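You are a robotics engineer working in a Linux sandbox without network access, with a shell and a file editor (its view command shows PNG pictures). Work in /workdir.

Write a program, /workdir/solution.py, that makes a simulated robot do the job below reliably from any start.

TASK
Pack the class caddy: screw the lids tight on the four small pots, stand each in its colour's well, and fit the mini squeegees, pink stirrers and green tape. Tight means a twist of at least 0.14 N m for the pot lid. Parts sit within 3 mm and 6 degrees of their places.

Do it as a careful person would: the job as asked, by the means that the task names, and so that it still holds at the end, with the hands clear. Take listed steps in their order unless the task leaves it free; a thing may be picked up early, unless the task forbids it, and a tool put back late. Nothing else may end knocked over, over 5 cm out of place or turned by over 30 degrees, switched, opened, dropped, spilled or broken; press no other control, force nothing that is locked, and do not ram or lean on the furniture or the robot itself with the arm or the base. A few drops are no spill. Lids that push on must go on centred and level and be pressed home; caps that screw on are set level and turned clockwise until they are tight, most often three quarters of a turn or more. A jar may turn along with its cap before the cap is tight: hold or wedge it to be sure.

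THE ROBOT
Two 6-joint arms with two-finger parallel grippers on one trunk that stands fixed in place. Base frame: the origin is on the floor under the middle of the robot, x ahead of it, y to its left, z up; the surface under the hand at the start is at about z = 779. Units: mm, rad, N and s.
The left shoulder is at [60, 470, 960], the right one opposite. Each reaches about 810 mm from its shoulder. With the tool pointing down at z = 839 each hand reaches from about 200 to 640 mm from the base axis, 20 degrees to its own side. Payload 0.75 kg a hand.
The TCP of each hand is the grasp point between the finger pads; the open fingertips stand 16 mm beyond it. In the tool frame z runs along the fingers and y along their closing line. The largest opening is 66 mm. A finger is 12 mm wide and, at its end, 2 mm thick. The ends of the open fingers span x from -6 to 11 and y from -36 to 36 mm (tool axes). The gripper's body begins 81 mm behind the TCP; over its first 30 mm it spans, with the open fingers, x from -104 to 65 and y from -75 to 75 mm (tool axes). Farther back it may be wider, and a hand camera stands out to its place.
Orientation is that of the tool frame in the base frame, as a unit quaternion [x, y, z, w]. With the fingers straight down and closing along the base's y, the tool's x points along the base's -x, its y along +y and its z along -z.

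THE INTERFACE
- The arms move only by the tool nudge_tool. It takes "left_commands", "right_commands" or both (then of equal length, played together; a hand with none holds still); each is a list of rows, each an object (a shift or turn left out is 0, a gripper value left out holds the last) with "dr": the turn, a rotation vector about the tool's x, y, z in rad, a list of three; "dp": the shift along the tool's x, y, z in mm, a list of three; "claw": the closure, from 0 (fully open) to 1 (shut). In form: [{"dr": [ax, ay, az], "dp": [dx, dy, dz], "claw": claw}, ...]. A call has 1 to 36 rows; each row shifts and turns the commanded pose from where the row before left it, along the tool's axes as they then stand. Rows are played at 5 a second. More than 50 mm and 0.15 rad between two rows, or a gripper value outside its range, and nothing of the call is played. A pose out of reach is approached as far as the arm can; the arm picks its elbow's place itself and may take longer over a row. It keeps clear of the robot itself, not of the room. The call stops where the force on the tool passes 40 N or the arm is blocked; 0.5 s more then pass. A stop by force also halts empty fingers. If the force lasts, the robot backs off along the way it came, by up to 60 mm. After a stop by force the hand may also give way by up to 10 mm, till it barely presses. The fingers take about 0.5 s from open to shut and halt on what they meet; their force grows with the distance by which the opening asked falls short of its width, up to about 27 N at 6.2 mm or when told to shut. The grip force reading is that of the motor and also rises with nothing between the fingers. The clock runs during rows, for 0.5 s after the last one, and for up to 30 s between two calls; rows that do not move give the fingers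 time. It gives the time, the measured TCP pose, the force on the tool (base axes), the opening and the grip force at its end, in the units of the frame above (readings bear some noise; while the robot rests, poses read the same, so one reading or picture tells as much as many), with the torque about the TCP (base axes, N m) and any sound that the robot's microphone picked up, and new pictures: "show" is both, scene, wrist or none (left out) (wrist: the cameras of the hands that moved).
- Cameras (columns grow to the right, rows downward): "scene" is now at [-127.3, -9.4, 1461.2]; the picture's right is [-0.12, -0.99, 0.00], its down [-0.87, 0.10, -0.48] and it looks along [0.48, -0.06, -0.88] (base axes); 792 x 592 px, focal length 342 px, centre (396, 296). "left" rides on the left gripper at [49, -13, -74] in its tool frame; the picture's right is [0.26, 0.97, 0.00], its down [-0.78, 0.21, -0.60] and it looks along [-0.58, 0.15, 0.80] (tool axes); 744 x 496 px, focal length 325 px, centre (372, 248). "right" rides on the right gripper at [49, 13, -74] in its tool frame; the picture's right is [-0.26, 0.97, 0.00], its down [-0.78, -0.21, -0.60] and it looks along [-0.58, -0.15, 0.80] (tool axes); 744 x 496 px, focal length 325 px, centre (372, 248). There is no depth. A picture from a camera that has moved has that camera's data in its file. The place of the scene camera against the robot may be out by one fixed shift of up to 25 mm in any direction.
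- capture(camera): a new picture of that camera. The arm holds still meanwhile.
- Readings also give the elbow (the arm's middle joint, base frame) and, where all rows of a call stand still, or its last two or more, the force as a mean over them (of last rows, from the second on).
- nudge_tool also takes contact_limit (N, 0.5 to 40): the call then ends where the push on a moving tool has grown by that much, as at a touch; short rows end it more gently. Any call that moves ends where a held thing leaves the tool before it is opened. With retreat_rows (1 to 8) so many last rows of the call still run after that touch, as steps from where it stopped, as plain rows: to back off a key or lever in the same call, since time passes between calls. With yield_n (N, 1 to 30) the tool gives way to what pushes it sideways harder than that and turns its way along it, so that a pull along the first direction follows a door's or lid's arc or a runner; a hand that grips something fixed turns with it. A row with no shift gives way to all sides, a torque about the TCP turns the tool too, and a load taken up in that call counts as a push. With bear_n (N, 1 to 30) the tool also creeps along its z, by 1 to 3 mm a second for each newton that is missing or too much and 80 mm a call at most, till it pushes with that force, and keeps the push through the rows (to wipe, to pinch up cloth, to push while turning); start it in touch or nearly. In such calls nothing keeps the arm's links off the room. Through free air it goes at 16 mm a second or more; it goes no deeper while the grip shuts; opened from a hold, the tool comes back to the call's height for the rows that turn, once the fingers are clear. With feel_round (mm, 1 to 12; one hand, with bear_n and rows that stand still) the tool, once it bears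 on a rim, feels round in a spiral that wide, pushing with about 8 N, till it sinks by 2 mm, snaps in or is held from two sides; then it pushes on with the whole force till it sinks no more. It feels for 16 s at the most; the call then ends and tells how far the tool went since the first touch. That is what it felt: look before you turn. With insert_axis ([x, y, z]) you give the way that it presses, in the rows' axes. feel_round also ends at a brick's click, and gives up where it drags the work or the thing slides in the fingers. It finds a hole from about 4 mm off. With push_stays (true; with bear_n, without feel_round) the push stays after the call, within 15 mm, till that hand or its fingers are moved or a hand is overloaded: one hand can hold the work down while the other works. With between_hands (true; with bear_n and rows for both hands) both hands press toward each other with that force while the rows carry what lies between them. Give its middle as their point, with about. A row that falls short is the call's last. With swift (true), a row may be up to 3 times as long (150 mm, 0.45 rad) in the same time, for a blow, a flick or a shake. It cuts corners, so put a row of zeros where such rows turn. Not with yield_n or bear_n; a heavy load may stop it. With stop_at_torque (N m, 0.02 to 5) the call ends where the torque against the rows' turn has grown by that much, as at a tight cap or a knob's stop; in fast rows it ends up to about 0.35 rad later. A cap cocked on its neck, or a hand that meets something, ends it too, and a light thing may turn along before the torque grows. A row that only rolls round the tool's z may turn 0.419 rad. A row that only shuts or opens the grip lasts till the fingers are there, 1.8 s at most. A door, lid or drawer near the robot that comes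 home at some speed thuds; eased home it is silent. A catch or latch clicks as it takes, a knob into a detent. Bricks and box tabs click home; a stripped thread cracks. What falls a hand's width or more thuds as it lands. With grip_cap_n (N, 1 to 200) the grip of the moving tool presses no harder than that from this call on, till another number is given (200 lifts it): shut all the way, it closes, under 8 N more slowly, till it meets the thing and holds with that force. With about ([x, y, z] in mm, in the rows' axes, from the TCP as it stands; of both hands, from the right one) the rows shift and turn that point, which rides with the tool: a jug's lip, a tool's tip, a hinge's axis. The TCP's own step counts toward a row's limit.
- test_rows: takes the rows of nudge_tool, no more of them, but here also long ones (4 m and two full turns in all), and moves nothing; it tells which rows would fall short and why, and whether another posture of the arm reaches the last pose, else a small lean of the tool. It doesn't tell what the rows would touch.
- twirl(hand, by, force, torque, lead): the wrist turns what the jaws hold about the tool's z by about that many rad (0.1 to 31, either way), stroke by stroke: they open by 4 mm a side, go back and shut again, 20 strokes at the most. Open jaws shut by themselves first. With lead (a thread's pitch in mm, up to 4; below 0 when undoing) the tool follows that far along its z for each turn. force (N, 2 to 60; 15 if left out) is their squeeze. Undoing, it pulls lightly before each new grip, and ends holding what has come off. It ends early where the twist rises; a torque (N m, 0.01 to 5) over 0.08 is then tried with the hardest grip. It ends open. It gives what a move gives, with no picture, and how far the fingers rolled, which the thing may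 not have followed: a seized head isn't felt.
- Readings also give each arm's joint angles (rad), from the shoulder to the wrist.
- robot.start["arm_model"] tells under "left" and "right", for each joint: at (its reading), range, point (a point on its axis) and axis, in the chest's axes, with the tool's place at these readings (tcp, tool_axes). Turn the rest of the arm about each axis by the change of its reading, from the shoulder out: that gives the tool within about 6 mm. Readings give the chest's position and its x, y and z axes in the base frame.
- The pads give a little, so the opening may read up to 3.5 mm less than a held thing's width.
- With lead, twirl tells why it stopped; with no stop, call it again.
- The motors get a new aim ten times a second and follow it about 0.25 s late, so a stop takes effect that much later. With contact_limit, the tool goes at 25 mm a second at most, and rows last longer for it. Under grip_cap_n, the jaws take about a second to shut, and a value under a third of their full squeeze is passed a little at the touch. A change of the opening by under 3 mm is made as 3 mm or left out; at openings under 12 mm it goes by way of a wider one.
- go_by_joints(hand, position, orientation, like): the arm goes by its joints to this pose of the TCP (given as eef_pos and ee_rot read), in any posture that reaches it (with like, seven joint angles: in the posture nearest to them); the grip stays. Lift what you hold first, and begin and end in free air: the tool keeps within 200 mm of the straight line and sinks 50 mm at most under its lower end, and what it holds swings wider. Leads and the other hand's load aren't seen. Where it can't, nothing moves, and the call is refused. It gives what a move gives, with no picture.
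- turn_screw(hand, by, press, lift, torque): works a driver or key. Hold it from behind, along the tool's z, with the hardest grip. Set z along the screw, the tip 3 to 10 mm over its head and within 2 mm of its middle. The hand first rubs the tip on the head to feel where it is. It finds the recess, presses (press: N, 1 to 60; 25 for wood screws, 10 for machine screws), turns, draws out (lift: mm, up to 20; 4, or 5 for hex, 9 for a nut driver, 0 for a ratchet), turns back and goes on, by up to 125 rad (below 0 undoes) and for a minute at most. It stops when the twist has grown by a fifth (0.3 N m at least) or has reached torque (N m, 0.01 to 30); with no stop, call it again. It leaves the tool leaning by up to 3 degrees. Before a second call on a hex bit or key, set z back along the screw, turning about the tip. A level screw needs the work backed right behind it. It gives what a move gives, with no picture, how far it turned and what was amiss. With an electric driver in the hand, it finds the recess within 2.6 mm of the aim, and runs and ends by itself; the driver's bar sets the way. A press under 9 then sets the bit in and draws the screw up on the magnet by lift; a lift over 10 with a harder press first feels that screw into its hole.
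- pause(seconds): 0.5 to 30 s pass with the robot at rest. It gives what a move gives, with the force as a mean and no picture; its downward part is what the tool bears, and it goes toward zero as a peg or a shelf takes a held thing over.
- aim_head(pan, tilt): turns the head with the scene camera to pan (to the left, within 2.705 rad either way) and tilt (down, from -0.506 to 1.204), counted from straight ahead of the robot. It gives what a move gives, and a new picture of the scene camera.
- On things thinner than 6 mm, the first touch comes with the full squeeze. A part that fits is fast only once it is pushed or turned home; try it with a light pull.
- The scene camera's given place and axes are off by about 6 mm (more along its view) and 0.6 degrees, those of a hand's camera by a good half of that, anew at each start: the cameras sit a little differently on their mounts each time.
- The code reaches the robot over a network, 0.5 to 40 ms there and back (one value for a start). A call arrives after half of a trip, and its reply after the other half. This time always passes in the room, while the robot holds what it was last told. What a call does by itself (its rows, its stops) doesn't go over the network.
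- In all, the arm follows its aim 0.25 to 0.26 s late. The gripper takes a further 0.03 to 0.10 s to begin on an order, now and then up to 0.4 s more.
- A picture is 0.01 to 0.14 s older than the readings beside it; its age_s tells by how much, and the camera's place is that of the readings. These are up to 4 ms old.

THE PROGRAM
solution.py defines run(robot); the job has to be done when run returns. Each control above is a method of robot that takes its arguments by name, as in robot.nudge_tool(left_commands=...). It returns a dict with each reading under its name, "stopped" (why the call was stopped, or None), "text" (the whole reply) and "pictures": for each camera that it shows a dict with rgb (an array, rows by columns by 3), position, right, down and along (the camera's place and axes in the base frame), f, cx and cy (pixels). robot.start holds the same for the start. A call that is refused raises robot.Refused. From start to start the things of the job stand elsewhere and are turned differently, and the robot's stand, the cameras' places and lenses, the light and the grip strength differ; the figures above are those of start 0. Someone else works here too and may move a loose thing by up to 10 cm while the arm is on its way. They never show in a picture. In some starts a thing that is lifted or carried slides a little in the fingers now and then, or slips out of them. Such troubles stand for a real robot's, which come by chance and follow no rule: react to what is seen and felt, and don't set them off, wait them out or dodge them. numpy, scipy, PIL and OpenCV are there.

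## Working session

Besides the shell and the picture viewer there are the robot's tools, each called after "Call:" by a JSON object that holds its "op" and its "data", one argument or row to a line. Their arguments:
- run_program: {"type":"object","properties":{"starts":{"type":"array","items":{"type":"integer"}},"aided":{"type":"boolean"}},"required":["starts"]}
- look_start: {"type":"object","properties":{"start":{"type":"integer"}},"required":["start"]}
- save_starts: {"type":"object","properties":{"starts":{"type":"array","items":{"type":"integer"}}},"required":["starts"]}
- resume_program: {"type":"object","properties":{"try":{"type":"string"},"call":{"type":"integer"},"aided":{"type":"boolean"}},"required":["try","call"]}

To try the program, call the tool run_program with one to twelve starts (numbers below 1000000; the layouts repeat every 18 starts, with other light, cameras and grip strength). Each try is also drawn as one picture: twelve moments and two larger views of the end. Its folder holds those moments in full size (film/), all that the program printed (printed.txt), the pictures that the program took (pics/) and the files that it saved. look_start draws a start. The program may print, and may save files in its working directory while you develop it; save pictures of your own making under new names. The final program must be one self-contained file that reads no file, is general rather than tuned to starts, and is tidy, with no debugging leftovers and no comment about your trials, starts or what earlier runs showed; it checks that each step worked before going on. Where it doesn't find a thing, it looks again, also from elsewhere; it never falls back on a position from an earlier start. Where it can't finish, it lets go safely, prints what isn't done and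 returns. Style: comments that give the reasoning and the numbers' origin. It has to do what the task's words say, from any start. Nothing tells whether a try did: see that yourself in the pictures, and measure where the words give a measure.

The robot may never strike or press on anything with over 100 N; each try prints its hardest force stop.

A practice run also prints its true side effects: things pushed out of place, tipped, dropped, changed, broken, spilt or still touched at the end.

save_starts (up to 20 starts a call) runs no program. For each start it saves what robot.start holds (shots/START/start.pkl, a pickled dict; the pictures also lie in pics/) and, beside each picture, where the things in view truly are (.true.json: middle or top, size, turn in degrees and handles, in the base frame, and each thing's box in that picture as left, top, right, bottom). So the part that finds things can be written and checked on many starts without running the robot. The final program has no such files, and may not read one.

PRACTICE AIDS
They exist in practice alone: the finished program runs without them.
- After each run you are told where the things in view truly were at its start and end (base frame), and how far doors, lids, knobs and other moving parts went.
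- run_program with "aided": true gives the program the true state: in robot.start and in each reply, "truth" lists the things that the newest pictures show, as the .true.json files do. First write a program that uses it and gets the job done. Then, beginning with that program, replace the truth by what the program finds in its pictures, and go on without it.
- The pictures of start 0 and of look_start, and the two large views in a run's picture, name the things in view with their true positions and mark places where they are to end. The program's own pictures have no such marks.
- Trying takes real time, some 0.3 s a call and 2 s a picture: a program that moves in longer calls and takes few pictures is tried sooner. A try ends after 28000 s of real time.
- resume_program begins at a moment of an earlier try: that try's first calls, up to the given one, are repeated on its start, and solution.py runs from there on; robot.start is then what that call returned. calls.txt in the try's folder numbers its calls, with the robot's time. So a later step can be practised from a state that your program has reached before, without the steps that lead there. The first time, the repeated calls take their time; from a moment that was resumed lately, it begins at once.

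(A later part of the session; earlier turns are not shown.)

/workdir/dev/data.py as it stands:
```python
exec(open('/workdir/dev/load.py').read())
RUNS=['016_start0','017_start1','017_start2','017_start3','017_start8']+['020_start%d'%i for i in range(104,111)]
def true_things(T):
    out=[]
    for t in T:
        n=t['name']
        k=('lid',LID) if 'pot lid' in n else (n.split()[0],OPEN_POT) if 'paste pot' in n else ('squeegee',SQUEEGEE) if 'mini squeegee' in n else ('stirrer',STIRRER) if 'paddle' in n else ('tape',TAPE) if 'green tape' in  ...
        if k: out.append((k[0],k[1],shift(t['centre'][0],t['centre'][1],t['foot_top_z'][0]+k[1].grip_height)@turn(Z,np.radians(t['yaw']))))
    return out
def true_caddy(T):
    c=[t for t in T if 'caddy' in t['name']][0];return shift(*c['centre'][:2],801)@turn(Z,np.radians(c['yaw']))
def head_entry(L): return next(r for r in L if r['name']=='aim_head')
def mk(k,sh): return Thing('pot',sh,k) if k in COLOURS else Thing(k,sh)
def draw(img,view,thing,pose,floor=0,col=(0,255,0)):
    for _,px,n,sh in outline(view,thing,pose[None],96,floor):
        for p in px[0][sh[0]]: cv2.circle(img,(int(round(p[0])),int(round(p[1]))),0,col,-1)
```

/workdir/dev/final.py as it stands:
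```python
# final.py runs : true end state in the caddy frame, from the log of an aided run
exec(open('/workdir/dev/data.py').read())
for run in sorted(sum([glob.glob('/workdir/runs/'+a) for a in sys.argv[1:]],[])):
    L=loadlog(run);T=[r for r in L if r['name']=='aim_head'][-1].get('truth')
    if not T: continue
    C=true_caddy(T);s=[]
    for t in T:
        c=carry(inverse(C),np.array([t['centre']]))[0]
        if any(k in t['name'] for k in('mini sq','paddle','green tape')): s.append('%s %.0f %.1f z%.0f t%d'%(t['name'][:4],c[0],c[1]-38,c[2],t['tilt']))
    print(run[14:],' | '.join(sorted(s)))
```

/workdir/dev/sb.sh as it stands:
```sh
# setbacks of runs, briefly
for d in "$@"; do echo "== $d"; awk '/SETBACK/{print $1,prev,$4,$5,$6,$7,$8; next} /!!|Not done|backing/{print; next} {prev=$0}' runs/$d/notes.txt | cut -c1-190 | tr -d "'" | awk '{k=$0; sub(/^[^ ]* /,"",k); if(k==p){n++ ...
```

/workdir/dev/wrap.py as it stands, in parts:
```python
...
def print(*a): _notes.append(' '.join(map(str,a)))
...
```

Call:
{"op": "run_program", "data": {
  "starts": [51,44,43,45,40,38,52,53],
  "aided": true
}}

```text
start 51: the program ran to its end; ended at 971 s after 653 calls; force stops 0; side effects: none; picture: runs/048_start51/film.png
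truly, at the start (base frame, mm): class caddy middle [526.0, -11.0, 800.0], turned -91.0 degrees; red paste pot middle [454.0, 163.0, 797.0], turned -20.0 degrees; yellow paste pot middle [474.0, 242.0, 797.0], turned 145.0 degrees; white paste pot middle [365.0, 197.0, 797.0], turned -124.0 degrees; blue paste pot middle [580.0, 168.0, 797.0], turned -72.0 degrees; mini squeegee middle [470.0, -199.0, 810.0], turned -94.0 degrees; paddle stirrer middle [466.0, -256.0, 826.0], turned -94.0 degrees; mini squeegee middle [520.0, -203.0, 810.0], turned -94.0 degrees; paddle stirrer middle [516.0, -260.0, 826.0], turned -94.0 degrees; green tape roll middle [379.0, -246.0, 786.0], turned 89.0 degrees; pot lid middle [354.0, 8.0, 785.0], turned 11.0 degrees; pot lid middle [380.0, -169.0, 785.0], turned 17.0 degrees; pot lid middle [362.0, -84.0, 785.0], turned -102.0 degrees; pot lid middle [427.0, -336.0, 785.0], turned -143.0 degrees; drying block middle [493.0, -225.0, 793.0], turned -94.0 degrees
truly, at the end (base frame, mm): class caddy middle [527.0, -11.0, 800.0], turned -91.0 degrees; red paste pot middle [501.0, 79.0, 804.0], turned 105.0 degrees; yellow paste pot middle [499.0, 19.0, 804.0], turned -112.0 degrees; white paste pot middle [499.0, -40.0, 804.0], turned 120.0 degrees; blue paste pot middle [498.0, -100.0, 804.0], turned -21.0 degrees; mini squeegee middle [566.0, 84.0, 812.0], turned -91.0 degrees; paddle stirrer middle [562.0, -114.0, 828.0], turned -91.0 degrees; mini squeegee middle [565.0, 34.0, 812.0], turned -91.0 degrees; paddle stirrer middle [563.0, -80.0, 828.0], turned -91.0 degrees; green tape roll middle [565.0, -27.0, 808.0], turned 178.0 degrees; pot lid middle [501.0, 79.0, 819.0], turned -69.0 degrees; pot lid middle [498.0,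 -100.0, 819.0], turned 174.0 degrees; pot lid middle [499.0, 19.0, 819.0], turned 177.0 degrees; pot lid middle [499.0, -40.0, 819.0], turned -106.0 degrees; drying block middle [494.0, -227.0, 793.0], turned -95.0 degrees
setbacks 1 not done 0

start 44: the program ran to its end; ended at 1078 s after 753 calls; force stops 0; side effects: none; picture: runs/048_start44/film.png
truly, at the start (base frame, mm): class caddy middle [588.0, -19.0, 800.0], turned -84.0 degrees; red paste pot middle [408.0, 183.0, 797.0], turned 51.0 degrees; yellow paste pot middle [636.0, 166.0, 797.0], turned 82.0 degrees; white paste pot middle [486.0, 184.0, 797.0], turned 55.0 degrees; blue paste pot middle [414.0, 87.0, 797.0], turned 78.0 degrees; mini squeegee middle [515.0, -245.0, 810.0], turned -79.0 degrees; paddle stirrer middle [526.0, -301.0, 826.0], turned -79.0 degrees; mini squeegee middle [564.0, -235.0, 810.0], turned -79.0 degrees; paddle stirrer middle [575.0, -291.0, 826.0], turned -79.0 degrees; green tape roll middle [654.0, -254.0, 787.0], turned 169.0 degrees; pot lid middle [562.0, 230.0, 785.0], turned 111.0 degrees; pot lid middle [435.0, 9.0, 785.0], turned -93.0 degrees; pot lid middle [491.0, -376.0, 785.0], turned -143.0 degrees; pot lid middle [437.0, -136.0, 785.0], turned -115.0 degrees; drying block middle [544.0, -264.0, 793.0], turned -79.0 degrees
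truly, at the end (base frame, mm): class caddy middle [558.0, -29.0, 800.0], turned -85.0 degrees; red paste pot middle [523.0, 58.0, 804.0], turned 166.0 degrees; yellow paste pot middle [528.0, -1.0, 804.0], turned 56.0 degrees; white paste pot middle [533.0, -61.0, 804.0], turned 85.0 degrees; blue paste pot middle [538.0, -120.0, 804.0], turned -169.0 degrees; mini squeegee middle [588.0, 70.0, 812.0], turned -85.0 degrees; paddle stirrer middle [604.0, -128.0, 828.0], turned -86.0 degrees; mini squeegee middle [591.0, 19.0, 812.0], turned -85.0 degrees; paddle stirrer middle [601.0, -93.0, 828.0], turned -85.0 degrees; green tape roll middle [598.0, -41.0, 808.0], turned 111.0 degrees; pot lid middle [523.0, 58.0, 819.0], turned -130.0 degrees; pot lid middle [528.0, -1.0, 819.0], turned -49.0 degrees; pot lid middle [538.0, -120.0, 819.0], turned 138.0 degrees; pot lid middle [533.0, -61.0, 819.0], turned 36.0 degrees; drying block middle [543.0, -264.0, 793.0], turned -79.0 degrees
setbacks 6 not done 0

start 43: the program ran to its end; ended at 1004 s after 688 calls; force stops 0; side effects: none; picture: runs/048_start43/film.png
truly, at the start (base frame, mm): class caddy middle [546.0, -29.0, 800.0], turned -86.0 degrees; red paste pot middle [425.0, 93.0, 797.0], turned -73.0 degrees; yellow paste pot middle [357.0, 167.0, 797.0], turned -89.0 degrees; white paste pot middle [424.0, 202.0, 797.0], turned 165.0 degrees; blue paste pot middle [527.0, 167.0, 797.0], turned -111.0 degrees; mini squeegee middle [494.0, -213.0, 810.0], turned -81.0 degrees; paddle stirrer middle [503.0, -270.0, 826.0], turned -81.0 degrees; mini squeegee middle [544.0, -205.0, 810.0], turned -81.0 degrees; paddle stirrer middle [553.0, -262.0, 826.0], turned -81.0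 degrees; green tape roll middle [321.0, -270.0, 786.0], turned 159.0 degrees; pot lid middle [391.0, -10.0, 785.0], turned 180.0 degrees; pot lid middle [398.0, -97.0, 785.0], turned -96.0 degrees; pot lid middle [422.0, -187.0, 785.0], turned 159.0 degrees; pot lid middle [473.0, -443.0, 785.0], turned 80.0 degrees; drying block middle [523.0, -233.0, 793.0], turned -81.0 degrees
truly, at the end (base frame, mm): class caddy middle [546.0, -29.0, 800.0], turned -86.0 degrees; red paste pot middle [513.0, 59.0, 804.0], turned 57.0 degrees; yellow paste pot middle [516.0, -1.0, 804.0], turned 44.0 degrees; white paste pot middle [521.0, -60.0, 804.0], turned -59.0 degrees; blue paste pot middle [524.0, -120.0, 804.0], turned 39.0 degrees; mini squeegee middle [578.0, 68.0, 812.0], turned -86.0 degrees; paddle stirrer middle [591.0, -129.0, 828.0], turned -87.0 degrees; mini squeegee middle [581.0, 19.0, 812.0], turned -86.0 degrees; paddle stirrer middle [588.0, -94.0, 828.0], turned -85.0 degrees; green tape roll middle [585.0, -43.0, 808.0], turned -68.0 degrees; pot lid middle [513.0, 59.0, 819.0], turned -78.0 degrees; pot lid middle [524.0, -120.0, 819.0], turned -112.0 degrees; pot lid middle [521.0, -60.0, 819.0], turned 173.0 degrees; pot lid middle [516.0, -1.0, 819.0], turned 78.0 degrees; drying block middle [524.0, -232.0, 793.0], turned -83.0 degrees
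setbacks 1 not done 0

start 45: the program ran to its end; ended at 1139 s after 785 calls; force stops 0; side effects: none; picture: runs/048_start45/film.png
truly, at the start (base frame, mm): class caddy middle [548.0, 31.0, 800.0], turned -91.0 degrees; red paste pot middle [403.0, 175.0, 797.0], turned 177.0 degrees; yellow paste pot middle [503.0, 228.0, 797.0], turned 4.0 degrees; white paste pot middle [418.0, 253.0, 797.0], turned -50.0 degrees; blue paste pot middle [601.0, 219.0, 797.0], turned 52.0 degrees; mini squeegee middle [550.0, -148.0, 810.0], turned -100.0 degrees; paddle stirrer middle [540.0, -204.0, 826.0], turned -100.0 degrees; mini squeegee middle [599.0, -156.0, 810.0], turned -100.0 degrees; paddle stirrer middle [589.0, -212.0, 826.0], turned -100.0 degrees; green tape roll middle [493.0, -371.0, 786.0], turned -127.0 degrees; pot lid middle [413.0, 87.0, 785.0], turned -106.0 degrees; pot lid middle [432.0, -14.0, 785.0], turned -166.0 degrees; pot lid middle [568.0, -365.0, 785.0], turned -169.0 degrees; pot lid middle [440.0, -159.0, 785.0], turned -104.0 degrees; drying block middle [570.0, -175.0, 793.0], turned -100.0 degrees
truly, at the end (base frame, mm): class caddy middle [534.0, 37.0, 800.0], turned -90.0 degrees; red paste pot middle [506.0, 126.0, 804.0], turned 169.0 degrees; yellow paste pot middle [506.0, 67.0, 804.0], turned 112.0 degrees; white paste pot middle [507.0, 7.0, 804.0], turned 134.0 degrees; blue paste pot middle [507.0, -53.0, 804.0], turned 97.0 degrees; mini squeegee middle [572.0, 132.0, 812.0], turned -90.0 degrees; paddle stirrer middle [572.0, -31.0, 828.0], turned -86.0 degrees; mini squeegee middle [572.0, 81.0, 812.0], turned -90.0 degrees; paddle stirrer middle [572.0, -66.0, 828.0], turned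 -91.0 degrees; green tape roll middle [572.0, 20.0, 808.0], turned -143.0 degrees; pot lid middle [506.0, 67.0, 819.0], turned -72.0 degrees; pot lid middle [507.0, 7.0, 819.0], turned 98.0 degrees; pot lid middle [506.0, 126.0, 819.0], turned 50.0 degrees; pot lid middle [507.0, -53.0, 819.0], turned 39.0 degrees; drying block middle [571.0, -175.0, 793.0], turned -100.0 degrees
setbacks 4 not done 0

start 40: the program ran to its end; ended at 981 s after 689 calls; force stops 0; side effects: none; picture: runs/048_start40/film.png
truly, at the start (base frame, mm): class caddy middle [533.0, -71.0, 800.0], turned -100.0 degrees; red paste pot middle [384.0, -208.0, 797.0], turned 99.0 degrees; yellow paste pot middle [564.0, 140.0, 797.0], turned 117.0 degrees; white paste pot middle [394.0, 189.0, 797.0], turned 161.0 degrees; blue paste pot middle [388.0, 106.0, 797.0], turned -32.0 degrees; mini squeegee middle [490.0, -262.0, 810.0], turned -94.0 degrees; paddle stirrer middle [487.0, -319.0, 826.0], turned -94.0 degrees; mini squeegee middle [540.0, -266.0, 810.0], turned -94.0 degrees; paddle stirrer middle [537.0, -322.0, 826.0], turned -94.0 degrees; green tape roll middle [416.0, -302.0, 786.0], turned -116.0 degrees; pot lid middle [392.0, 11.0, 785.0], turned -66.0 degrees; pot lid middle [337.0, -108.0, 785.0], turned -168.0 degrees; pot lid middle [406.0, -105.0, 785.0], turned 79.0 degrees; pot lid middle [402.0, -439.0, 785.0], turned 20.0 degrees; drying block middle [514.0, -288.0, 793.0], turned -94.0 degrees
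truly, at the end (base frame, mm): class caddy middle [534.0, -70.0, 800.0], turned -100.0 degrees; red paste pot middle [522.0, 23.0, 804.0], turned -42.0 degrees; yellow paste pot middle [512.0, -35.0, 804.0], turned -177.0 degrees; white paste pot middle [502.0, -95.0, 804.0], turned -148.0 degrees; blue paste pot middle [492.0, -154.0, 804.0], turned 80.0 degrees; mini squeegee middle [588.0, 16.0, 812.0], turned -100.0 degrees; paddle stirrer middle [555.0, -178.0, 828.0], turned 80.0 degrees; mini squeegee middle [579.0, -33.0, 812.0], turned -100.0 degrees; paddle stirrer middle [559.0, -144.0, 828.0], turned -100.0 degrees; green tape roll middle [569.0, -92.0, 808.0], turned 130.0 degrees; pot lid middle [512.0, -35.0, 819.0], turned 136.0 degrees; pot lid middle [522.0, 23.0, 819.0], turned 146.0 degrees; pot lid middle [502.0, -95.0, 819.0], turned -131.0 degrees; pot lid middle [492.0, -154.0, 819.0], turned -85.0 degrees; drying block middle [514.0, -289.0, 793.0], turned -94.0 degrees
setbacks 1 not done 0

start 38: the program ran to its end; ended at 1136 s after 823 calls; force stops 0; side effects: none; picture: runs/048_start38/film.png
truly, at the start (base frame, mm): class caddy middle [540.0, 21.0, 800.0], turned -85.0 degrees; red paste pot middle [421.0, 46.0, 797.0], turned -177.0 degrees; yellow paste pot middle [583.0, 302.0, 797.0], turned -30.0 degrees; white paste pot middle [436.0, 270.0, 797.0], turned 74.0 degrees; blue paste pot middle [546.0, 225.0, 797.0], turned -104.0 degrees; mini squeegee middle [485.0, -153.0, 810.0], turned -90.0 degrees; paddle stirrer middle [485.0, -210.0, 826.0], turned -90.0 degrees; mini squeegee middle [535.0, -153.0, 810.0], turned -90.0 degrees; paddle stirrer middle [535.0, -210.0, 826.0], turned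 -90.0 degrees; green tape roll middle [462.0, -286.0, 786.0], turned -60.0 degrees; pot lid middle [323.0, 82.0, 785.0], turned -29.0 degrees; pot lid middle [407.0, 192.0, 785.0], turned -20.0 degrees; pot lid middle [369.0, -44.0, 785.0], turned -91.0 degrees; pot lid middle [367.0, -207.0, 785.0], turned 177.0 degrees; drying block middle [510.0, -177.0, 793.0], turned -90.0 degrees
truly, at the end (base frame, mm): class caddy middle [522.0, 20.0, 800.0], turned -85.0 degrees; red paste pot middle [485.0, 107.0, 804.0], turned -87.0 degrees; yellow paste pot middle [491.0, 48.0, 804.0], turned 37.0 degrees; white paste pot middle [498.0, -12.0, 804.0], turned 147.0 degrees; blue paste pot middle [503.0, -72.0, 804.0], turned -170.0 degrees; mini squeegee middle [551.0, 119.0, 812.0], turned -85.0 degrees; paddle stirrer middle [569.0, -78.0, 828.0], turned -84.0 degrees; mini squeegee middle [556.0, 68.0, 812.0], turned -85.0 degrees; paddle stirrer middle [566.0, -44.0, 828.0], turned -85.0 degrees; green tape roll middle [561.0, 8.0, 808.0], turned 81.0 degrees; pot lid middle [491.0, 48.0, 819.0], turned 108.0 degrees; pot lid middle [485.0, 107.0, 819.0], turned 98.0 degrees; pot lid middle [498.0, -12.0, 819.0], turned 151.0 degrees; pot lid middle [503.0, -72.0, 819.0], turned -124.0 degrees; drying block middle [509.0, -178.0, 793.0], turned -90.0 degrees
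setbacks 4 not done 0

start 52: the program ran to its end; ended at 1057 s after 751 calls; force stops 0; side effects: none; picture: runs/048_start52/film.png
truly, at the start (base frame, mm): class caddy middle [476.0, 79.0, 800.0], turned -83.0 degrees; red paste pot middle [370.0, 267.0, 797.0], turned -97.0 degrees; yellow paste pot middle [482.0, 340.0, 797.0], turned 164.0 degrees; white paste pot middle [301.0, 188.0, 797.0], turned -140.0 degrees; blue paste pot middle [498.0, 262.0, 797.0], turned -72.0 degrees; mini squeegee middle [422.0, -102.0, 810.0], turned -86.0 degrees; paddle stirrer middle [425.0, -159.0, 826.0], turned -86.0 degrees; mini squeegee middle [472.0, -98.0, 810.0], turned -86.0 degrees; paddle stirrer middle [475.0, -155.0, 826.0], turned -86.0 degrees; green tape roll middle [458.0, -229.0, 786.0], turned 61.0 degrees; pot lid middle [345.0, 340.0, 785.0], turned 126.0 degrees; pot lid middle [303.0, 43.0, 785.0], turned -97.0 degrees; pot lid middle [350.0, -88.0, 785.0], turned -67.0 degrees; pot lid middle [332.0, -169.0, 785.0], turned 175.0 degrees; drying block middle [448.0, -124.0, 793.0], turned -86.0 degrees
truly, at the end (base frame, mm): class caddy middle [442.0, 76.0, 800.0], turned -82.0 degrees; red paste pot middle [403.0, 161.0, 804.0], turned 18.0 degrees; yellow paste pot middle [411.0, 102.0, 804.0], turned -129.0 degrees; white paste pot middle [419.0, 42.0, 804.0], turned -23.0 degrees; blue paste pot middle [426.0, -18.0, 804.0], turned 106.0 degrees; mini squeegee middle [467.0, 175.0, 812.0], turned -82.0 degrees; paddle stirrer middle [494.0, -20.0, 828.0], turned -85.0 degrees; mini squeegee middle [474.0, 125.0, 812.0], turned -82.0 degrees; paddle stirrer middle [489.0, 13.0, 828.0], turned -82.0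 degrees; green tape roll middle [481.0, 66.0, 808.0], turned 68.0 degrees; pot lid middle [411.0, 102.0, 819.0], turned -83.0 degrees; pot lid middle [403.0, 161.0, 819.0], turned 162.0 degrees; pot lid middle [419.0, 42.0, 819.0], turned 70.0 degrees; pot lid middle [426.0, -18.0, 819.0], turned 11.0 degrees; drying block middle [449.0, -124.0, 793.0], turned -86.0 degrees
setbacks 5 not done 0

start 53: the program ran to its end; ended at 1031 s after 718 calls; force stops 0; side effects: none; picture: runs/048_start53/film.png
truly, at the start (base frame, mm): class caddy middle [520.0, 21.0, 800.0], turned -92.0 degrees; red paste pot middle [427.0, 199.0, 797.0], turned -115.0 degrees; yellow paste pot middle [411.0, 269.0, 797.0], turned 97.0 degrees; white paste pot middle [558.0, 289.0, 797.0], turned 140.0 degrees; blue paste pot middle [591.0, 192.0, 797.0], turned 87.0 degrees; mini squeegee middle [471.0, -199.0, 810.0], turned -88.0 degrees; paddle stirrer middle [473.0, -256.0, 826.0], turned -88.0 degrees; mini squeegee middle [521.0, -197.0, 810.0], turned -88.0 degrees; paddle stirrer middle [523.0, -254.0, 826.0], turned -88.0 degrees; green tape roll middle [358.0, -304.0, 786.0], turned 122.0 degrees; pot lid middle [338.0, 171.0, 785.0], turned 105.0 degrees; pot lid middle [322.0, 278.0, 785.0], turned -67.0 degrees; pot lid middle [363.0, -48.0, 785.0], turned -76.0 degrees; pot lid middle [379.0, 71.0, 785.0], turned 151.0 degrees; drying block middle [497.0, -222.0, 793.0], turned -88.0 degrees
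truly, at the end (base frame, mm): class caddy middle [489.0, 25.0, 800.0], turned -91.0 degrees; red paste pot middle [463.0, 116.0, 804.0], turned 3.0 degrees; yellow paste pot middle [462.0, 55.0, 804.0], turned 174.0 degrees; white paste pot middle [461.0, -5.0, 804.0], turned -165.0 degrees; blue paste pot middle [459.0, -65.0, 804.0], turned -51.0 degrees; mini squeegee middle [527.0, 120.0, 812.0], turned -91.0 degrees; paddle stirrer middle [524.0, -79.0, 828.0], turned -94.0 degrees; mini squeegee middle [529.0, 69.0, 812.0], turned -91.0 degrees; paddle stirrer middle [526.0, -44.0, 828.0], turned -91.0 degrees; green tape roll middle [527.0, 9.0, 808.0], turned -134.0 degrees; pot lid middle [462.0, 55.0, 819.0], turned -83.0 degrees; pot lid middle [461.0, -5.0, 819.0], turned 76.0 degrees; pot lid middle [459.0, -65.0, 819.0], turned 127.0 degrees; pot lid middle [463.0, 116.0, 819.0], turned -52.0 degrees; drying block middle [495.0, -223.0, 793.0], turned -87.0 degrees
setbacks 3 not done 0
```

```bash
cd /workdir; cp -r dev/src dev/old/src_048; sh dev/sb.sh 048_start{51,44,43,45,40,38,52,53} 2>&1 | cut -c1-200; for n in 51 44 43 45 40 38 52 53; do sh dev/sb.sh 048_start$n | cut -c1-170; done | tail -70; python3 dev/final.py '048*'
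```

```text
== 048_start51
[574 fit a stirrer at +68 mm: the stirrer does not sit right [run]    
== 048_start44
[589 fit a squeegee at -45 mm: the squeegee does not sit right [run]    
[598 fit a squeegee at -45 mm: no grip gets at the squeegee [__init__, take_in_place]   
      (x4)
[720 fit a squeegee at -45 mm: the squeegee does not sit right [run]    
== 048_start43
[518 fit a squeegee at -95 mm: the squeegee does not sit right [run]    
== 048_start45
[92 shut the red pot for packing: the red pot is not where it was seen [set_lid, sight]   
   !! call 493 stopped in row 1 (right hand): the held thing left the tool; the commanded pose is now the measured one
[493 fit a blue pot at +90 mm: stopped in row 1 (right hand): the held thing left the tool; the commanded pose is now the measured one [run, goes_in, aim, travel, follow,
[621 fit a squeegee at -45 mm: the squeegee does not sit right [run]    
[753 inspect the caddy: not everything sits right []    
== 048_start40
[635 fit a stirrer at +103 mm: the stirrer does not sit right [run]    
== 048_start38
[687 fit a tape at +15 mm: the tape would not go into its place [run]    
[728 inspect the caddy: not everything sits right []    
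[752 fit a squeegee at -45 mm: the squeegee does not sit right [run]    
      (x2)
== 048_start52
[269 shut the blue pot for packing: the lid is not where it was seen [set_lid, bring, pick, seize, sight]
[562 fit a stirrer at +68 mm: the stirrer does not sit right [run]    
      (x2)
[697 inspect the caddy: not everything sits right []    
[720 fit a squeegee at -45 mm: the squeegee does not sit right [run]    
== 048_start53
[565 fit a stirrer at +68 mm: the stirrer does not sit right [run]    
[646 inspect the caddy: not everything sits right []    
[669 fit a squeegee at -95 mm: the squeegee does not sit right [run]    
== 048_start51
[574 fit a stirrer at +68 mm: the stirrer does not sit right [run]    
== 048_start44
[589 fit a squeegee at -45 mm: the squeegee does not sit right [run]    
[598 fit a squeegee at -45 mm: no grip gets at the squeegee [__init__, take_in_place]   
      (x4)
[720 fit a squeegee at -45 mm: the squeegee does not sit right [run]    
== 048_start43
[518 fit a squeegee at -95 mm: the squeegee does not sit right [run]    
== 048_start45
[92 shut the red pot for packing: the red pot is not where it was seen [set_lid, sight]   
   !! call 493 stopped in row 1 (right hand): the held thing left the tool; the commanded pose is now the measured one
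[493 fit a blue pot at +90 mm: stopped in row 1 (right hand): the held thing left the tool; the commanded pose is now the measured one [run, goes_in, aim, travel, follow,
[621 fit a squeegee at -45 mm: the squeegee does not sit right [run]    
[753 inspect the caddy: not everything sits right []    
== 048_start40
[635 fit a stirrer at +103 mm: the stirrer does not sit right [run]    
== 048_start38
[687 fit a tape at +15 mm: the tape would not go into its place [run]    
[728 inspect the caddy: not everything sits right []    
[752 fit a squeegee at -45 mm: the squeegee does not sit right [run]    
      (x2)
== 048_start52
[269 shut the blue pot for packing: the lid is not where it was seen [set_lid, bring, pick, seize, sight]
[562 fit a stirrer at +68 mm: the stirrer does not sit right [run]    
      (x2)
[697 inspect the caddy: not everything sits right []    
[720 fit a squeegee at -45 mm: the squeegee does not sit right [run]    
== 048_start53
[565 fit a stirrer at +68 mm: the stirrer does not sit right [run]    
[646 inspect the caddy: not everything sits right []    
[669 fit a squeegee at -95 mm: the squeegee does not sit right [run]    
048_start38 gree 15 -0.2 z7 t0 | mini -45 0.1 z11 t0 | mini -96 -0.5 z11 t0 | padd 102 0.3 z27 t0 | padd 68 0.3 z27 t0
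048_start40 gree 16 0.3 z7 t0 | mini -44 -0.1 z11 t0 | mini -94 0.2 z11 t0 | padd 103 1.4 z27 t0 | padd 69 -0.5 z27 t0
048_start43 gree 17 -0.1 z7 t0 | mini -45 0.3 z11 t0 | mini -95 0.7 z11 t0 | padd 103 -0.1 z27 t0 | padd 68 -0.6 z27 t0
048_start44 gree 15 0.8 z7 t0 | mini -45 -0.9 z11 t2 | mini -96 0.5 z11 t0 | padd 103 -0.8 z27 t0 | padd 68 -0.7 z27 t0
048_start45 gree 17 0.0 z7 t0 | mini -44 0.0 z11 t0 | mini -95 0.0 z11 t0 | padd 103 0.0 z27 t0 | padd 68 0.0 z27 t0
048_start51 gree 15 0.3 z7 t0 | mini -46 -0.8 z11 t0 | mini -96 -0.7 z11 t0 | padd 102 -1.2 z27 t0 | padd 68 -0.8 z27 t0
048_start52 gree 15 -0.8 z7 t0 | mini -44 0.5 z11 t0 | mini -95 0.5 z11 t0 | padd 102 0.1 z27 t0 | padd 69 -0.2 z27 t0
048_start53 gree 15 0.3 z7 t0 | mini -45 1.2 z11 t2 | mini -96 -1.7 z11 t3 | padd 103 -1.2 z27 t0 | padd 68 0.2 z27 t0
```

```bash
cd /workdir && for n in 51 44 43 45 40 38 52 53; do echo == $n; grep -A1 "\] fit a tape" runs/048_start$n/notes.txt | grep lean | cut -c1-420; done; sed -n '/fit a squeegee at -45/,$p' runs/048_start44/notes.txt | cut -c1-170 | head -60
```

```text
== 51
[640 944]   [ 0.27 -0.08 -5.62] home [  0.06   0.27 -19.7 ] lean -0.78
== 44
[689 975]   [ 1.49  0.15 -6.01] home [  0.82   1.91 -19.23] lean -0.79
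== 43
[675 977]   [ 0.47  1.5  -2.17] [-2.75  0.76 -0.2 ] [-2.47 -0.13  0.04] [ 0.16  1.35 -1.79] [ 1.06  0.67 -4.97] home [  0.77   2.21 -19.83] lean -0.82
== 45
[742 1075]   [-1.32  2.23 -0.66] [-1.54  1.98 -1.12] [-0.47 -0.76 -3.17] home [  0.08   1.34 -17.5 ] lean -0.64
== 40
[676 954]   [ 0.46 -1.18 -4.99] home [  0.34  -0.28 -19.7 ] lean -0.39
== 38
[678 936]   [ 0.2   0.64 -1.93] [-0.62  1.58 -1.13] [-0.44  0.9  -0.98] [-2.52  2.62 -0.74] [-1.46  1.78  2.3 ] [-0.13 -2.69  0.08] [-1.93  2.74  0.01] [-3.07 -4.69  0.05] [-3.59  3.25 -0.08] [-0.04  0.21 -1.9 ] lean -0.82
[717 992]   [-0.7   2.48 -0.53] [ 0.15  0.56 -4.78] home [  0.13   1.33 -19.33] lean -0.64
== 52
[687 976]   [-0.56 -0.13 -2.92] [-0.06 -0.04 -3.98] home [ -0.3    0.24 -19.84] lean 0.13
== 53
[634 917]   [-0.11  0.85 -1.36] [ 0.73  0.13 -3.93] home [  0.55   0.44 -19.4 ] lean -0.79
[537 787] fit a squeegee at -45 mm
[584 860]   [-1.24 -1.5  -1.05] [-0.47  0.47 -4.25] home [  0.29  -0.51 -14.55] lean 0.90
[585 861]   release [  0.08  -0.5  -14.33]
[589 864]   seat squeegee [ 2.44  3.57  0.03 -0.1   0.07 -0.07] False
fit a squeegee at -45 mm: the squeegee does not sit right
[589 864] SETBACK ['run']
[596 870] fit a squeegee at -45 mm
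fit a squeegee at -45 mm: no grip gets at the squeegee
[598 875] SETBACK ['__init__', 'take_in_place']
[602 878] fit a squeegee at -45 mm
fit a squeegee at -45 mm: no grip gets at the squeegee
[603 879] SETBACK ['__init__', 'take_in_place']
[607 882] fit a squeegee at -45 mm
fit a squeegee at -45 mm: no grip gets at the squeegee
[608 883] SETBACK ['__init__', 'take_in_place']
[612 886] fit a squeegee at -45 mm
fit a squeegee at -45 mm: no grip gets at the squeegee
[613 887] SETBACK ['__init__', 'take_in_place']
[617 890] fit a stirrer at +68 mm
[633 906]   [-1.06 -0.35 -5.12] home [ -0.78  -3.59 -15.8 ] lean 0.52
[634 907]   release [ -0.98   0.04 -15.64]
[638 910]   seat stirrer [-0.04 -0.06 -0.48  0.   -0.   -0.01] True
[638 910] fit a stirrer at +103 mm
[662 934]   [-0.59 -0.12 -0.7 ] [-0.36 -0.91 -5.25] home [ -1.    -2.89 -16.12] lean 0.42
[664 935]   release [  0.43  -0.85 -15.93]
[668 939]   caddy fit 0.0 0
[668 939]   seat stirrer [-0.36 -0.05 -0.13  0.   -0.01 -0.08] True
[668 939] fit a tape at +15 mm
[689 975]   [ 1.49  0.15 -6.01] home [  0.82   1.91 -19.23] lean -0.79
[689 975]   release [  0.51   1.08 -19.29]
[693 979]   seat tape [ 1.19  0.45  0.4   0.01 -0.01 -0.01] True
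[693 979] inspect the caddy
[698 992]   seat red pot [ 0.16  0.77  0.76 -0.01 -0.01 -0.  ] True
[698 992]   seat yellow pot [-0.15  0.5   0.41  0.03  0.01 -0.16] True
[698 992]   seat squeegee [-0.1   0.8   0.26 -0.02 -0.    0.  ] True
[701 1000]   seat white pot [ 0.48 -0.03 -0.11 -0.    0.    0.17] True
[701 1000]   seat blue pot [-0.38  0.79 -0.13  0.   -0.   -0.01] True
[701 1000]   seat stirrer [ 0.04 -0.86  0.12  0.01  0.   -0.03] True
[701 1000]   seat stirrer [ 0.22 -0.84  0.18  0.01  0.   -0.01] True
[701 1000]   seat tape [ 0.96  0.31  0.02  0.03 -0.   -0.15] True
[701 1000] fit a squeegee at -45 mm
[715 1020]   inside [ 0.67 -0.61 -9.89] home [ -0.49  -0.61 -14.61] lean -1.05
[716 1021]   release [  0.67   0.25 -14.64]
[720 1025]   seat squeegee [ 0.26 -2.99  0.31  0.09  0.01  0.01] False
fit a squeegee at -45 mm: the squeegee does not sit right
[720 1025] SETBACK ['run']
[727 1031] fit a squeegee at -45 mm
[739 1050]   inside [ 0.81  0.87 -6.99] home [  0.97  -0.04 -14.59] lean -1.05
[741 1052]   release [  0.14   0.46 -12.6 ]
[745 1055]   seat squeegee [ 1.09 -2.01  0.26  0.06  0.03 -0.  ] True
[745 1055] inspect the caddy
[749 1065]   seat red pot [ 0.08  0.13  0.46 -0.03  0.01 -0.14] True
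[749 1065]   seat yellow pot [-0.06  0.22  0.56  0.01  0.    0.01] True
[749 1065]   seat squeegee [-0.62 -0.02  0.09  0.   -0.02  0.05] True
[749 1065]   seat squeegee [ 0.61 -1.83  0.04  0.05  0.02  0.01] True
[752 1073]   seat white pot [ 0.46  0.08 -0.13  0.02  0.   -0.13] True
[752 1073]   seat blue pot [-0.44  0.83 -0.21  0.01  0.    0.  ] True
[752 1073]   seat stirrer [ 0.01 -0.9   0.09  0.02  0.   -0.03] True
[752 1073]   seat stirrer [ 0.21 -0.89  0.18  0.02  0.   -0.02] True
[752 1073]   seat tape [ 1.01  0.3  -0.01  0.03  0.    0.15] True
```

```bash
cd /workdir && cat dev/src/i_close.py; python3 - <<'E'
import glob,re,numpy as np
from collections import defaultdict
D=defaultdict(list)
for f in sorted(glob.glob('/workdir/runs/04*_start*/notes.txt')):
    kind=None
    for l in open(f):
        m=re.search(r'\] fit a (\w+ )?(\w+) at',l)
        if m: kind=m.group(2)
        if 'lean' in l and kind:
            lean=float(l.split('lean')[-1])
            for tag,v in re.findall(r'(home|inside)? ?\[\s*(-?[\d.]+\s+-?[\d.]+\s+-?[\d.]+)\s*\]',l):
                if not tag: D[kind].append([*map(float,v.split()),lean])
b=np.arange(-7,3,0.5)
print(b)
for k,v in D.items():
    v=np.array(v);print(k,len(v),np.histogram(v[:,2],b)[0])
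v=np.array(D['tape']);m=v[:,3]<-0.7;print('steep tape',np.histogram(v[m,2],b)[0])
for k,v in D.items():
    v=np.array(v)
    for lo,hi in(-9,-3),(-3,-1.5),(-1.5,-0.7),(-0.7,3):
        m=(v[:,2]>=lo)&(v[:,2]<hi);print(k,lo,hi,m.sum(),'rms xy',np.sqrt((v[m,:2]**2).mean(0)).round(1),'mean',v[m,:2].mean(0).round(1))
E
```

```text
# ---------------------------------------------------------------------------------------------
# Close looks
# ---------------------------------------------------------------------------------------------

# How far a thing may be from where it is expected, as a step in its own axes.
SPREAD_UPRIGHT = [10, 10, 0.7, 0.005, 0.005, 0.01]
SPREAD_IN_HOLDER = [10, 10, 0.7, 0.06, 0.02, 0.06]
SPREAD_LYING = [10, 0.7, 10, 0.01, 0.3, 0.01]
SPREAD_PROPPED = [10, 10, 10, 0.3, 0.3, 0.3]
GOOD_FIT = 0.4  # the share of an outline that must lie on edges; labels and glare take the rest


def best_fit(view, thing, tries, spread, floor=0.0):
    """Fit a thing, beginning at the three best of many poses that lie apart, since a shadow of
    about its colour may mislead one of them. None if it is not there."""
    tries, fits = tries[worth_matching(view, thing, tries)] if len(tries) > 1000 else tries, []
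    tries = tries[np.argsort(-match(view, thing, tries, floor))]
    while len(tries) and len(fits) < 3:
        fits.append(fit_thing(view, thing, tries[0], spread, floor=floor))
        tries = tries[apart(tries, tries[0]) > 4]
    good = [fit for fit in fits if fit.support > GOOD_FIT and match(view, thing, fit.pose[None], floor)[0] > TRACE]
    return max(good, key=lambda fit: fit.support, default=None)


def propped_poses(view, thing):
    """Poses for a thing that may be propped up anyhow, on the table or on up to a pot's height of
    other things: rounds of random tries, each finer than the last and spread about its best."""
    random, shape = np.random.default_rng(0), thing.shape

    def steps(count, size, angle):
        poses = shift(*random.normal(0, size, (3, count)))
        poses[:, :3, :3] = Rotation.from_rotvec(random.normal(0, angle, (count, 3))).as_matrix()
        return poses

    poses = thing.pose @ shape.middle @ steps(40000, 15, 2) @ inverse(shape.middle)
    # A round thing's outline is the same upside down.
    poses = poses[worth_matching(view, thing, poses) & (tilt_of(poses) < (1.7 if shape.is_round else 2.3))]
    for size in 5, 3, 1.5:
        poses = poses[np.abs(shape.foot(poses) - TABLE - 22) < 26]
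        poses = combine(poses[np.argsort(-match(view, thing, poses))[:30]], steps(60, size, size / 25))
    return poses


def sight(world, view, thing):
    """Find a standing thing in a close view, to a part of a mm, and tell how it stands."""
    shape, pose, eye = thing.shape, thing.pose, origin(view.camera)
    view = view.without(other for other in world.standing(but=[thing])
                        if length(origin(other.pose) - eye) < length(origin(pose) - eye))
    nearby, fits = grid((-24, 24), (-24, 24), 3), []

    def consider(tries, spread, floor=0.0, doubt=0.0):
        if fit := best_fit(view, thing.clearest(), tries, spread, floor):
            fits.append((fit.support - doubt, fit.pose))

    if thing.slot is not None or thing.seat is not None:
        consider(combine(nearby, pose @ turn(Z, np.array([-0.15, 0, 0.15]))), SPREAD_IN_HOLDER, thing.floor())
    else:
        there = nearby @ flat(pose @ shape.middle, 0)
        there = world.on_top(there) if thing.tumbled else there
        if shape.is_round:
            # Seen from nearly above, a pot's glossy side mirrors the table, and its foot is lost.
            for floor in [0.0] + [TABLE + 5] * (thing.kind == "pot"):
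                consider(there @ shape.upright, SPREAD_UPRIGHT, floor)
        # Partly hidden, a lying part looks the same end for end, so the way it was thought to point is favoured.
        headings = turn(Z, np.arctan2(pose[Y, Z], pose[X, Z])) @ spins(24)
        for reverse, half in enumerate(np.split(headings, 2)):
            consider(combine(there, half @ shape.lying), SPREAD_LYING, doubt=0.1 * (reverse or shape.is_round))
        # A fit that is free in all six ways finds more edges, right or wrong, so it has to do well.
        if thing.tumbled and not any(support > 0.7 for support, _ in fits):
            consider(propped_poses(view, thing), SPREAD_PROPPED, doubt=0.15)
    if thing.tumbled: say('  tumbled',thing.name,[(round(s,2),origin(p).round(),round(tilt_of(p),2)) for s,p in fits])
    support, found = max(fits, key=lambda fit: fit[0], default=(0, None))
    if support < GOOD_FIT:
        thing.false_leads.append(pose)
        thing.lose(pose)
        raise Setback(f"the {thing.name} is not where it was seen")
    if thing.slot is not None:  # the block and the other parts in it go along
        world.set_block(shift(*origin(found - world.block @ thing.slot)[:2]) @ world.block)
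    thing.pose = found
    if thing.seat is not None and not shape.is_round:
        # Its lean shows poorly, but the shift of its head well, and it pivots 5 mm down in its slot.
        seat, lever = world.caddy @ thing.seat, thing.seat[Z, 3] + 5
        x, y, z = origin(inverse(seat) @ found)
        thing.pose = seat @ step_pose([x, y, z, -y / lever, x / lever, 0])
    return found


def nearness(seat):
    """Weights for the caddy's marks. Those near a seat count most, so that what is wrong with the
    arm's calibration is the same for the seat and for the thing above it."""
    return PAINTED * (0.2 + 1 / (1 + np.square(length(MARKS[:, :2] - origin(seat)[:2]) / 25)))


def sight_caddy(view, world, seat):
    """Place the caddy as this view has it; False if it is not there."""
    view = view.without(world.standing())
    starts, showing = [world.caddy], PAINTED & view.shows(view.project(MARKS, world.caddy))
    if showing.any():
        starts.append(best_caddy_pose(view, world.caddy @ grid((-8, 8), (-8, 8), 1), showing))
    fit = max((fit_caddy(view, world.caddy, [4, 4, 0.8, 0.004, 0.004, 0.02], start, (5, 4, 3, 2, 2), nearness(seat))
               for start in starts), key=lambda each: each.count)
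    if fit.support < GOOD_FIT or fit.count < 10:
        say('  caddy fit',fit.support,fit.count)
        return False
    world.set_caddy(fit.pose)
    return True
[-7.  -6.5 -6.  -5.5 -5.  -4.5 -4.  -3.5 -3.  -2.5 -2.  -1.5 -1.  -0.5
  0.   0.5  1.   1.5  2.   2.5]
pot 237 [26 34 26 23 20  7  6  1  2  2  9 15 16  6  8 12  0  0  0]
squeegee 172 [ 8  9 13 26 20 22 10  5  4  5  4  4 12  4  6  4  0  0  0]
stirrer 150 [ 5 10 23 17 13  7  5  1  3  0  2  3  9 15 17  8  2  0  0]
tape 106 [ 5  7  6  9  7  6  3  5  5  9 10  8  4  5 11  1  0  0  1]
steep tape [ 2  3  3  2  2  3  1  3  2  6  9  4  2  5 11  1  0  0  1]
pot -9 -3 166 rms xy [0.5 1.1] mean [-0.   0.4]
pot -3 -1.5 13 rms xy [0.5 1.2] mean [-0.2  0.5]
pot -1.5 -0.7 22 rms xy [0.7 1.1] mean [-0.1  0. ]
pot -0.7 3 35 rms xy [1.6 2.3] mean [-0.1 -0.6]
squeegee -9 -3 115 rms xy [0.6 0.7] mean [0.1 0.1]
squeegee -3 -1.5 13 rms xy [1.  1.3] mean [ 0.6 -0.4]
squeegee -1.5 -0.7 14 rms xy [1.4 1.5] mean [ 1.  -0.3]
squeegee -0.7 3 17 rms xy [2.5 1.5] mean [-0.9 -0.4]
stirrer -9 -3 90 rms xy [0.9 0.6] mean [-0.5 -0.3]
stirrer -3 -1.5 5 rms xy [0.7 0.9] mean [-0.5 -0.6]
stirrer -1.5 -0.7 8 rms xy [1.4 1.7] mean [ 0.2 -1. ]
stirrer -0.7 3 46 rms xy [1.6 2.3] mean [ 0.3 -0.6]
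tape -9 -3 51 rms xy [0.7 0.8] mean [ 0.3 -0.3]
tape -3 -1.5 24 rms xy [0.5 1.3] mean [0.2 0.6]
tape -1.5 -0.7 10 rms xy [1.2 1.7] mean [-0.5  1.6]
tape -0.7 3 20 rms xy [2.4 2.2] mean [-2.   0.4]
```

```bash
cd /workdir && cat dev/state.py; head -c 1500 dev/exp/one.py; echo; head -c 1200 dev/exp/keep.py; echo; head -c 1500 dev/exp/aim.py; sed -n 1,32p dev/wrap.py
```

```text
# rebuilds the program's world at a call of a logged run
__name__='x'
exec(open('/workdir/dev/see.py').read())
say=print
def world_at(L,i):
    r=L[i];w=World([arm_at(L,i,s) for s in('left','right')]);nxt=L[min(i+1,len(L)-1)]
    w.caddy,w.block=r['world']['caddy'],r['world']['block']
    n=sum(k=='lid' for k,*_ in r['world']['things']);w.lids=w.lids[:n]
    for t,(k,c,shut,pose,grasp,seat) in zip(w.things,r['world']['things']):
        if shut: t.shape,t.tones=SHUT_POT,[c,'lid']
        t.pose,t.grasp,t.seat=pose,grasp,seat
        if t.slot is not None and (pose is None or grasp is not None or apart(pose,w.block@t.slot)>8): t.slot=None
        if grasp is not None:
            a=min(w.arms,key=lambda a:abs(a.width-t.shape.width+1.2));a.load=t
    j=next(k for k,x in enumerate(L) if 'world' in x and x['world']['things'][0][3] is not None)
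    if j<i-1:
        w0=world_at(L,j+0) if j!=i else w
        w.area=w0.area
    else: w.survey_area()
    return w
def main(robot):
    j=Job(robot)
    for a in j.world.arms: a.agree_on_aim()
    j.survey.begin()
    o=j.open_steps
    j.open_steps=lambda:[s for s in o() if any(k in s[0] for k in ONLY)]
    j.work();j.clear_hands();j.survey.head_view()

import re
def main(robot):
    arms=[Arm(robot,s) for s in('left','right')];w=World(arms)
    for a in arms: w.park(a)
    a=arms[0];out=[]
    def row(p,q): 
        s=step_between(p,q);return {'dp':s[:3].tolist(),'dr':s[3:].tolist()}
    def probe(x,y,yaw,tilt=0,az=0,low=770):
        R=turn(Z,az)@turn(Y,tilt)@turn(Z,yaw-az)@DOWN
        top=shift(x,y,930)@R;bot=shift(x,y,low)@R
        r=robot.test_rows(left_commands=[row(a.aim,top),row(top,bot)])
        out.append((x,y,yaw,tilt,az,a.width,r['text']))
    for x in (170,190,210,230,250):
        for yaw in np.radians(np.arange(-180,180,30)): probe(x,232,yaw)
    for y in (0,100,320,400):
        for x in (190,230):
            for yaw in np.radians([-90,0,90]): probe(x,y,yaw)
    a.grip(0)
    for x in (190,210,230):
        for yaw in np.radians([-90,-45,0,45,90]): probe(x,232,yaw)
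    pickle.dump(out,open('probe.pkl','wb'))
    # resync test
    for k in range(3):
        a.robot.nudge_tool(left_commands=[{'dp':[5,-4,6],'dr':[0.02,0,0.03]}])
        r=robot.go_by_joints(hand='left',position=origin(a.aim).tolist(),orientation=Rotation.from_matrix(a.aim[:3,:3]).as_quat().tolist(),like=r['left_joint angles'] if k else a.reply['le
def main(robot):
    arms=[Arm(robot,s) for s in('left','right')];w=World(arms);w.set_caddy(shift(438,44)@turn(Z,-1.6))
    for a in arms: w.park(a)
    a=arms[0]
    q0=np.array([-0.9,0.3,1.5,-0.2,1.5,0.3]);way=np.array([1,-1,-1,1,1,1.])
    def series(name,step,n,rows=1,tail=1,**k):
        a.send([q0-way*0.08]);a.send([q0]);E=[]
        for i in range(n):
            P=a.believed(np.linspace(a.aim_q,a.aim_q+way*step,rows+1));S=step_between(P[:-1],P[1:])
            a.aim_q=a.aim_q+way*step;a.aim=P[-1]
            a.play([{'dp':s[:3].tolist(),'dr':s[3:].tolist()} for s in S]+[{}]*tail,**k)
            m=tool_reading(a.reply,'left');E.append(np.r_[origin(m)-origin(a.aim),(a.q-a.aim_q)*1000])
        E=np.array(E);t=np.arange(n);R=E-np.polyval(np.polyfit(t,E,2)[:,None,:],t[:,None])
        print(name,step,'std',R.std(0),'\n    waist',E[:,3].round(1),'\n    z',E[:,2].round(1))
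    series('zero',0,10)
    series('a',0.0003,16);series('b',0.001,16);series('c',0.003,16);series('d',0.01,16)
    series('rows5',0.003,16,rows=5);series('notail',0.003,16,tail=0);series('contact',0.003,16,contact_limit=30)


# ===== development only =====
import pickle, time as _time, traceback
np.set_printoptions(precision=2, suppress=True, linewidth=200)
import builtins
_notes=[]
def print(*a): _notes.append(' '.join(map(str,a)))
class Spy:
    def __init__(s,robot):
        s._r=robot; s.log=[]; s.start=robot.start; s.Refused=robot.Refused; s.world=None; s.notes=[]; s.last=robot.start
        s._add('start',{},robot.start)
    def _add(s,name,args,r):
        d={k:v for k,v in r.items() if k not in('pictures','text')}
        d['pictures']={c:{**{k:v for k,v in p.items() if k!='rgb'},'jpg':cv2.imencode('.png',p['rgb'],[cv2.IMWRITE_PNG_COMPRESSION,1])[1]} for c,p in r.get('pictures',{}).items()}
        d['more']=[l for l in r.get('text','').split('\n') if not l.startswith(('left_','right_','chest','head pan','time:','left joints','right joints'))]
        d['name']=name; d['args']={k:(len(v) if k.endswith('commands') else v) for k,v in args.items()}
        w=s.world
        if w is not None:
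            d['arms']={a.side:dict(q=a.q.copy(),aim_q=a.aim_q.copy(),errors=a.errors.copy(),width=a.width) for a in w.arms}
            d['world']=dict(caddy=w.caddy,block=w.block,things=[(t.kind,t.colour,t.shape is SHUT_POT,t.pose,t.grasp,t.seat) for t in w.things])
        d['stack']=[f.name for f in traceback.extract_stack()[:-2] if f.name not in('<module>','call')][-7:]
        s.log.append(d)
        if 'time' in r: s.last=r
        if r.get('stopped'): print('   !! call',len(s.log)-1,r['stopped'][:150])
        for l in d['more']:
            if 'thud' in l or 'crack' in l or 'sound' in l or 'click' in l: print('   !! call',len(s.log)-1,l[:150])
    def __getattr__(s,name):
        def call(**k):
            r=getattr(s._r,name)(**k); s._add(name,k,r); return r
        return call
SPY=None
```

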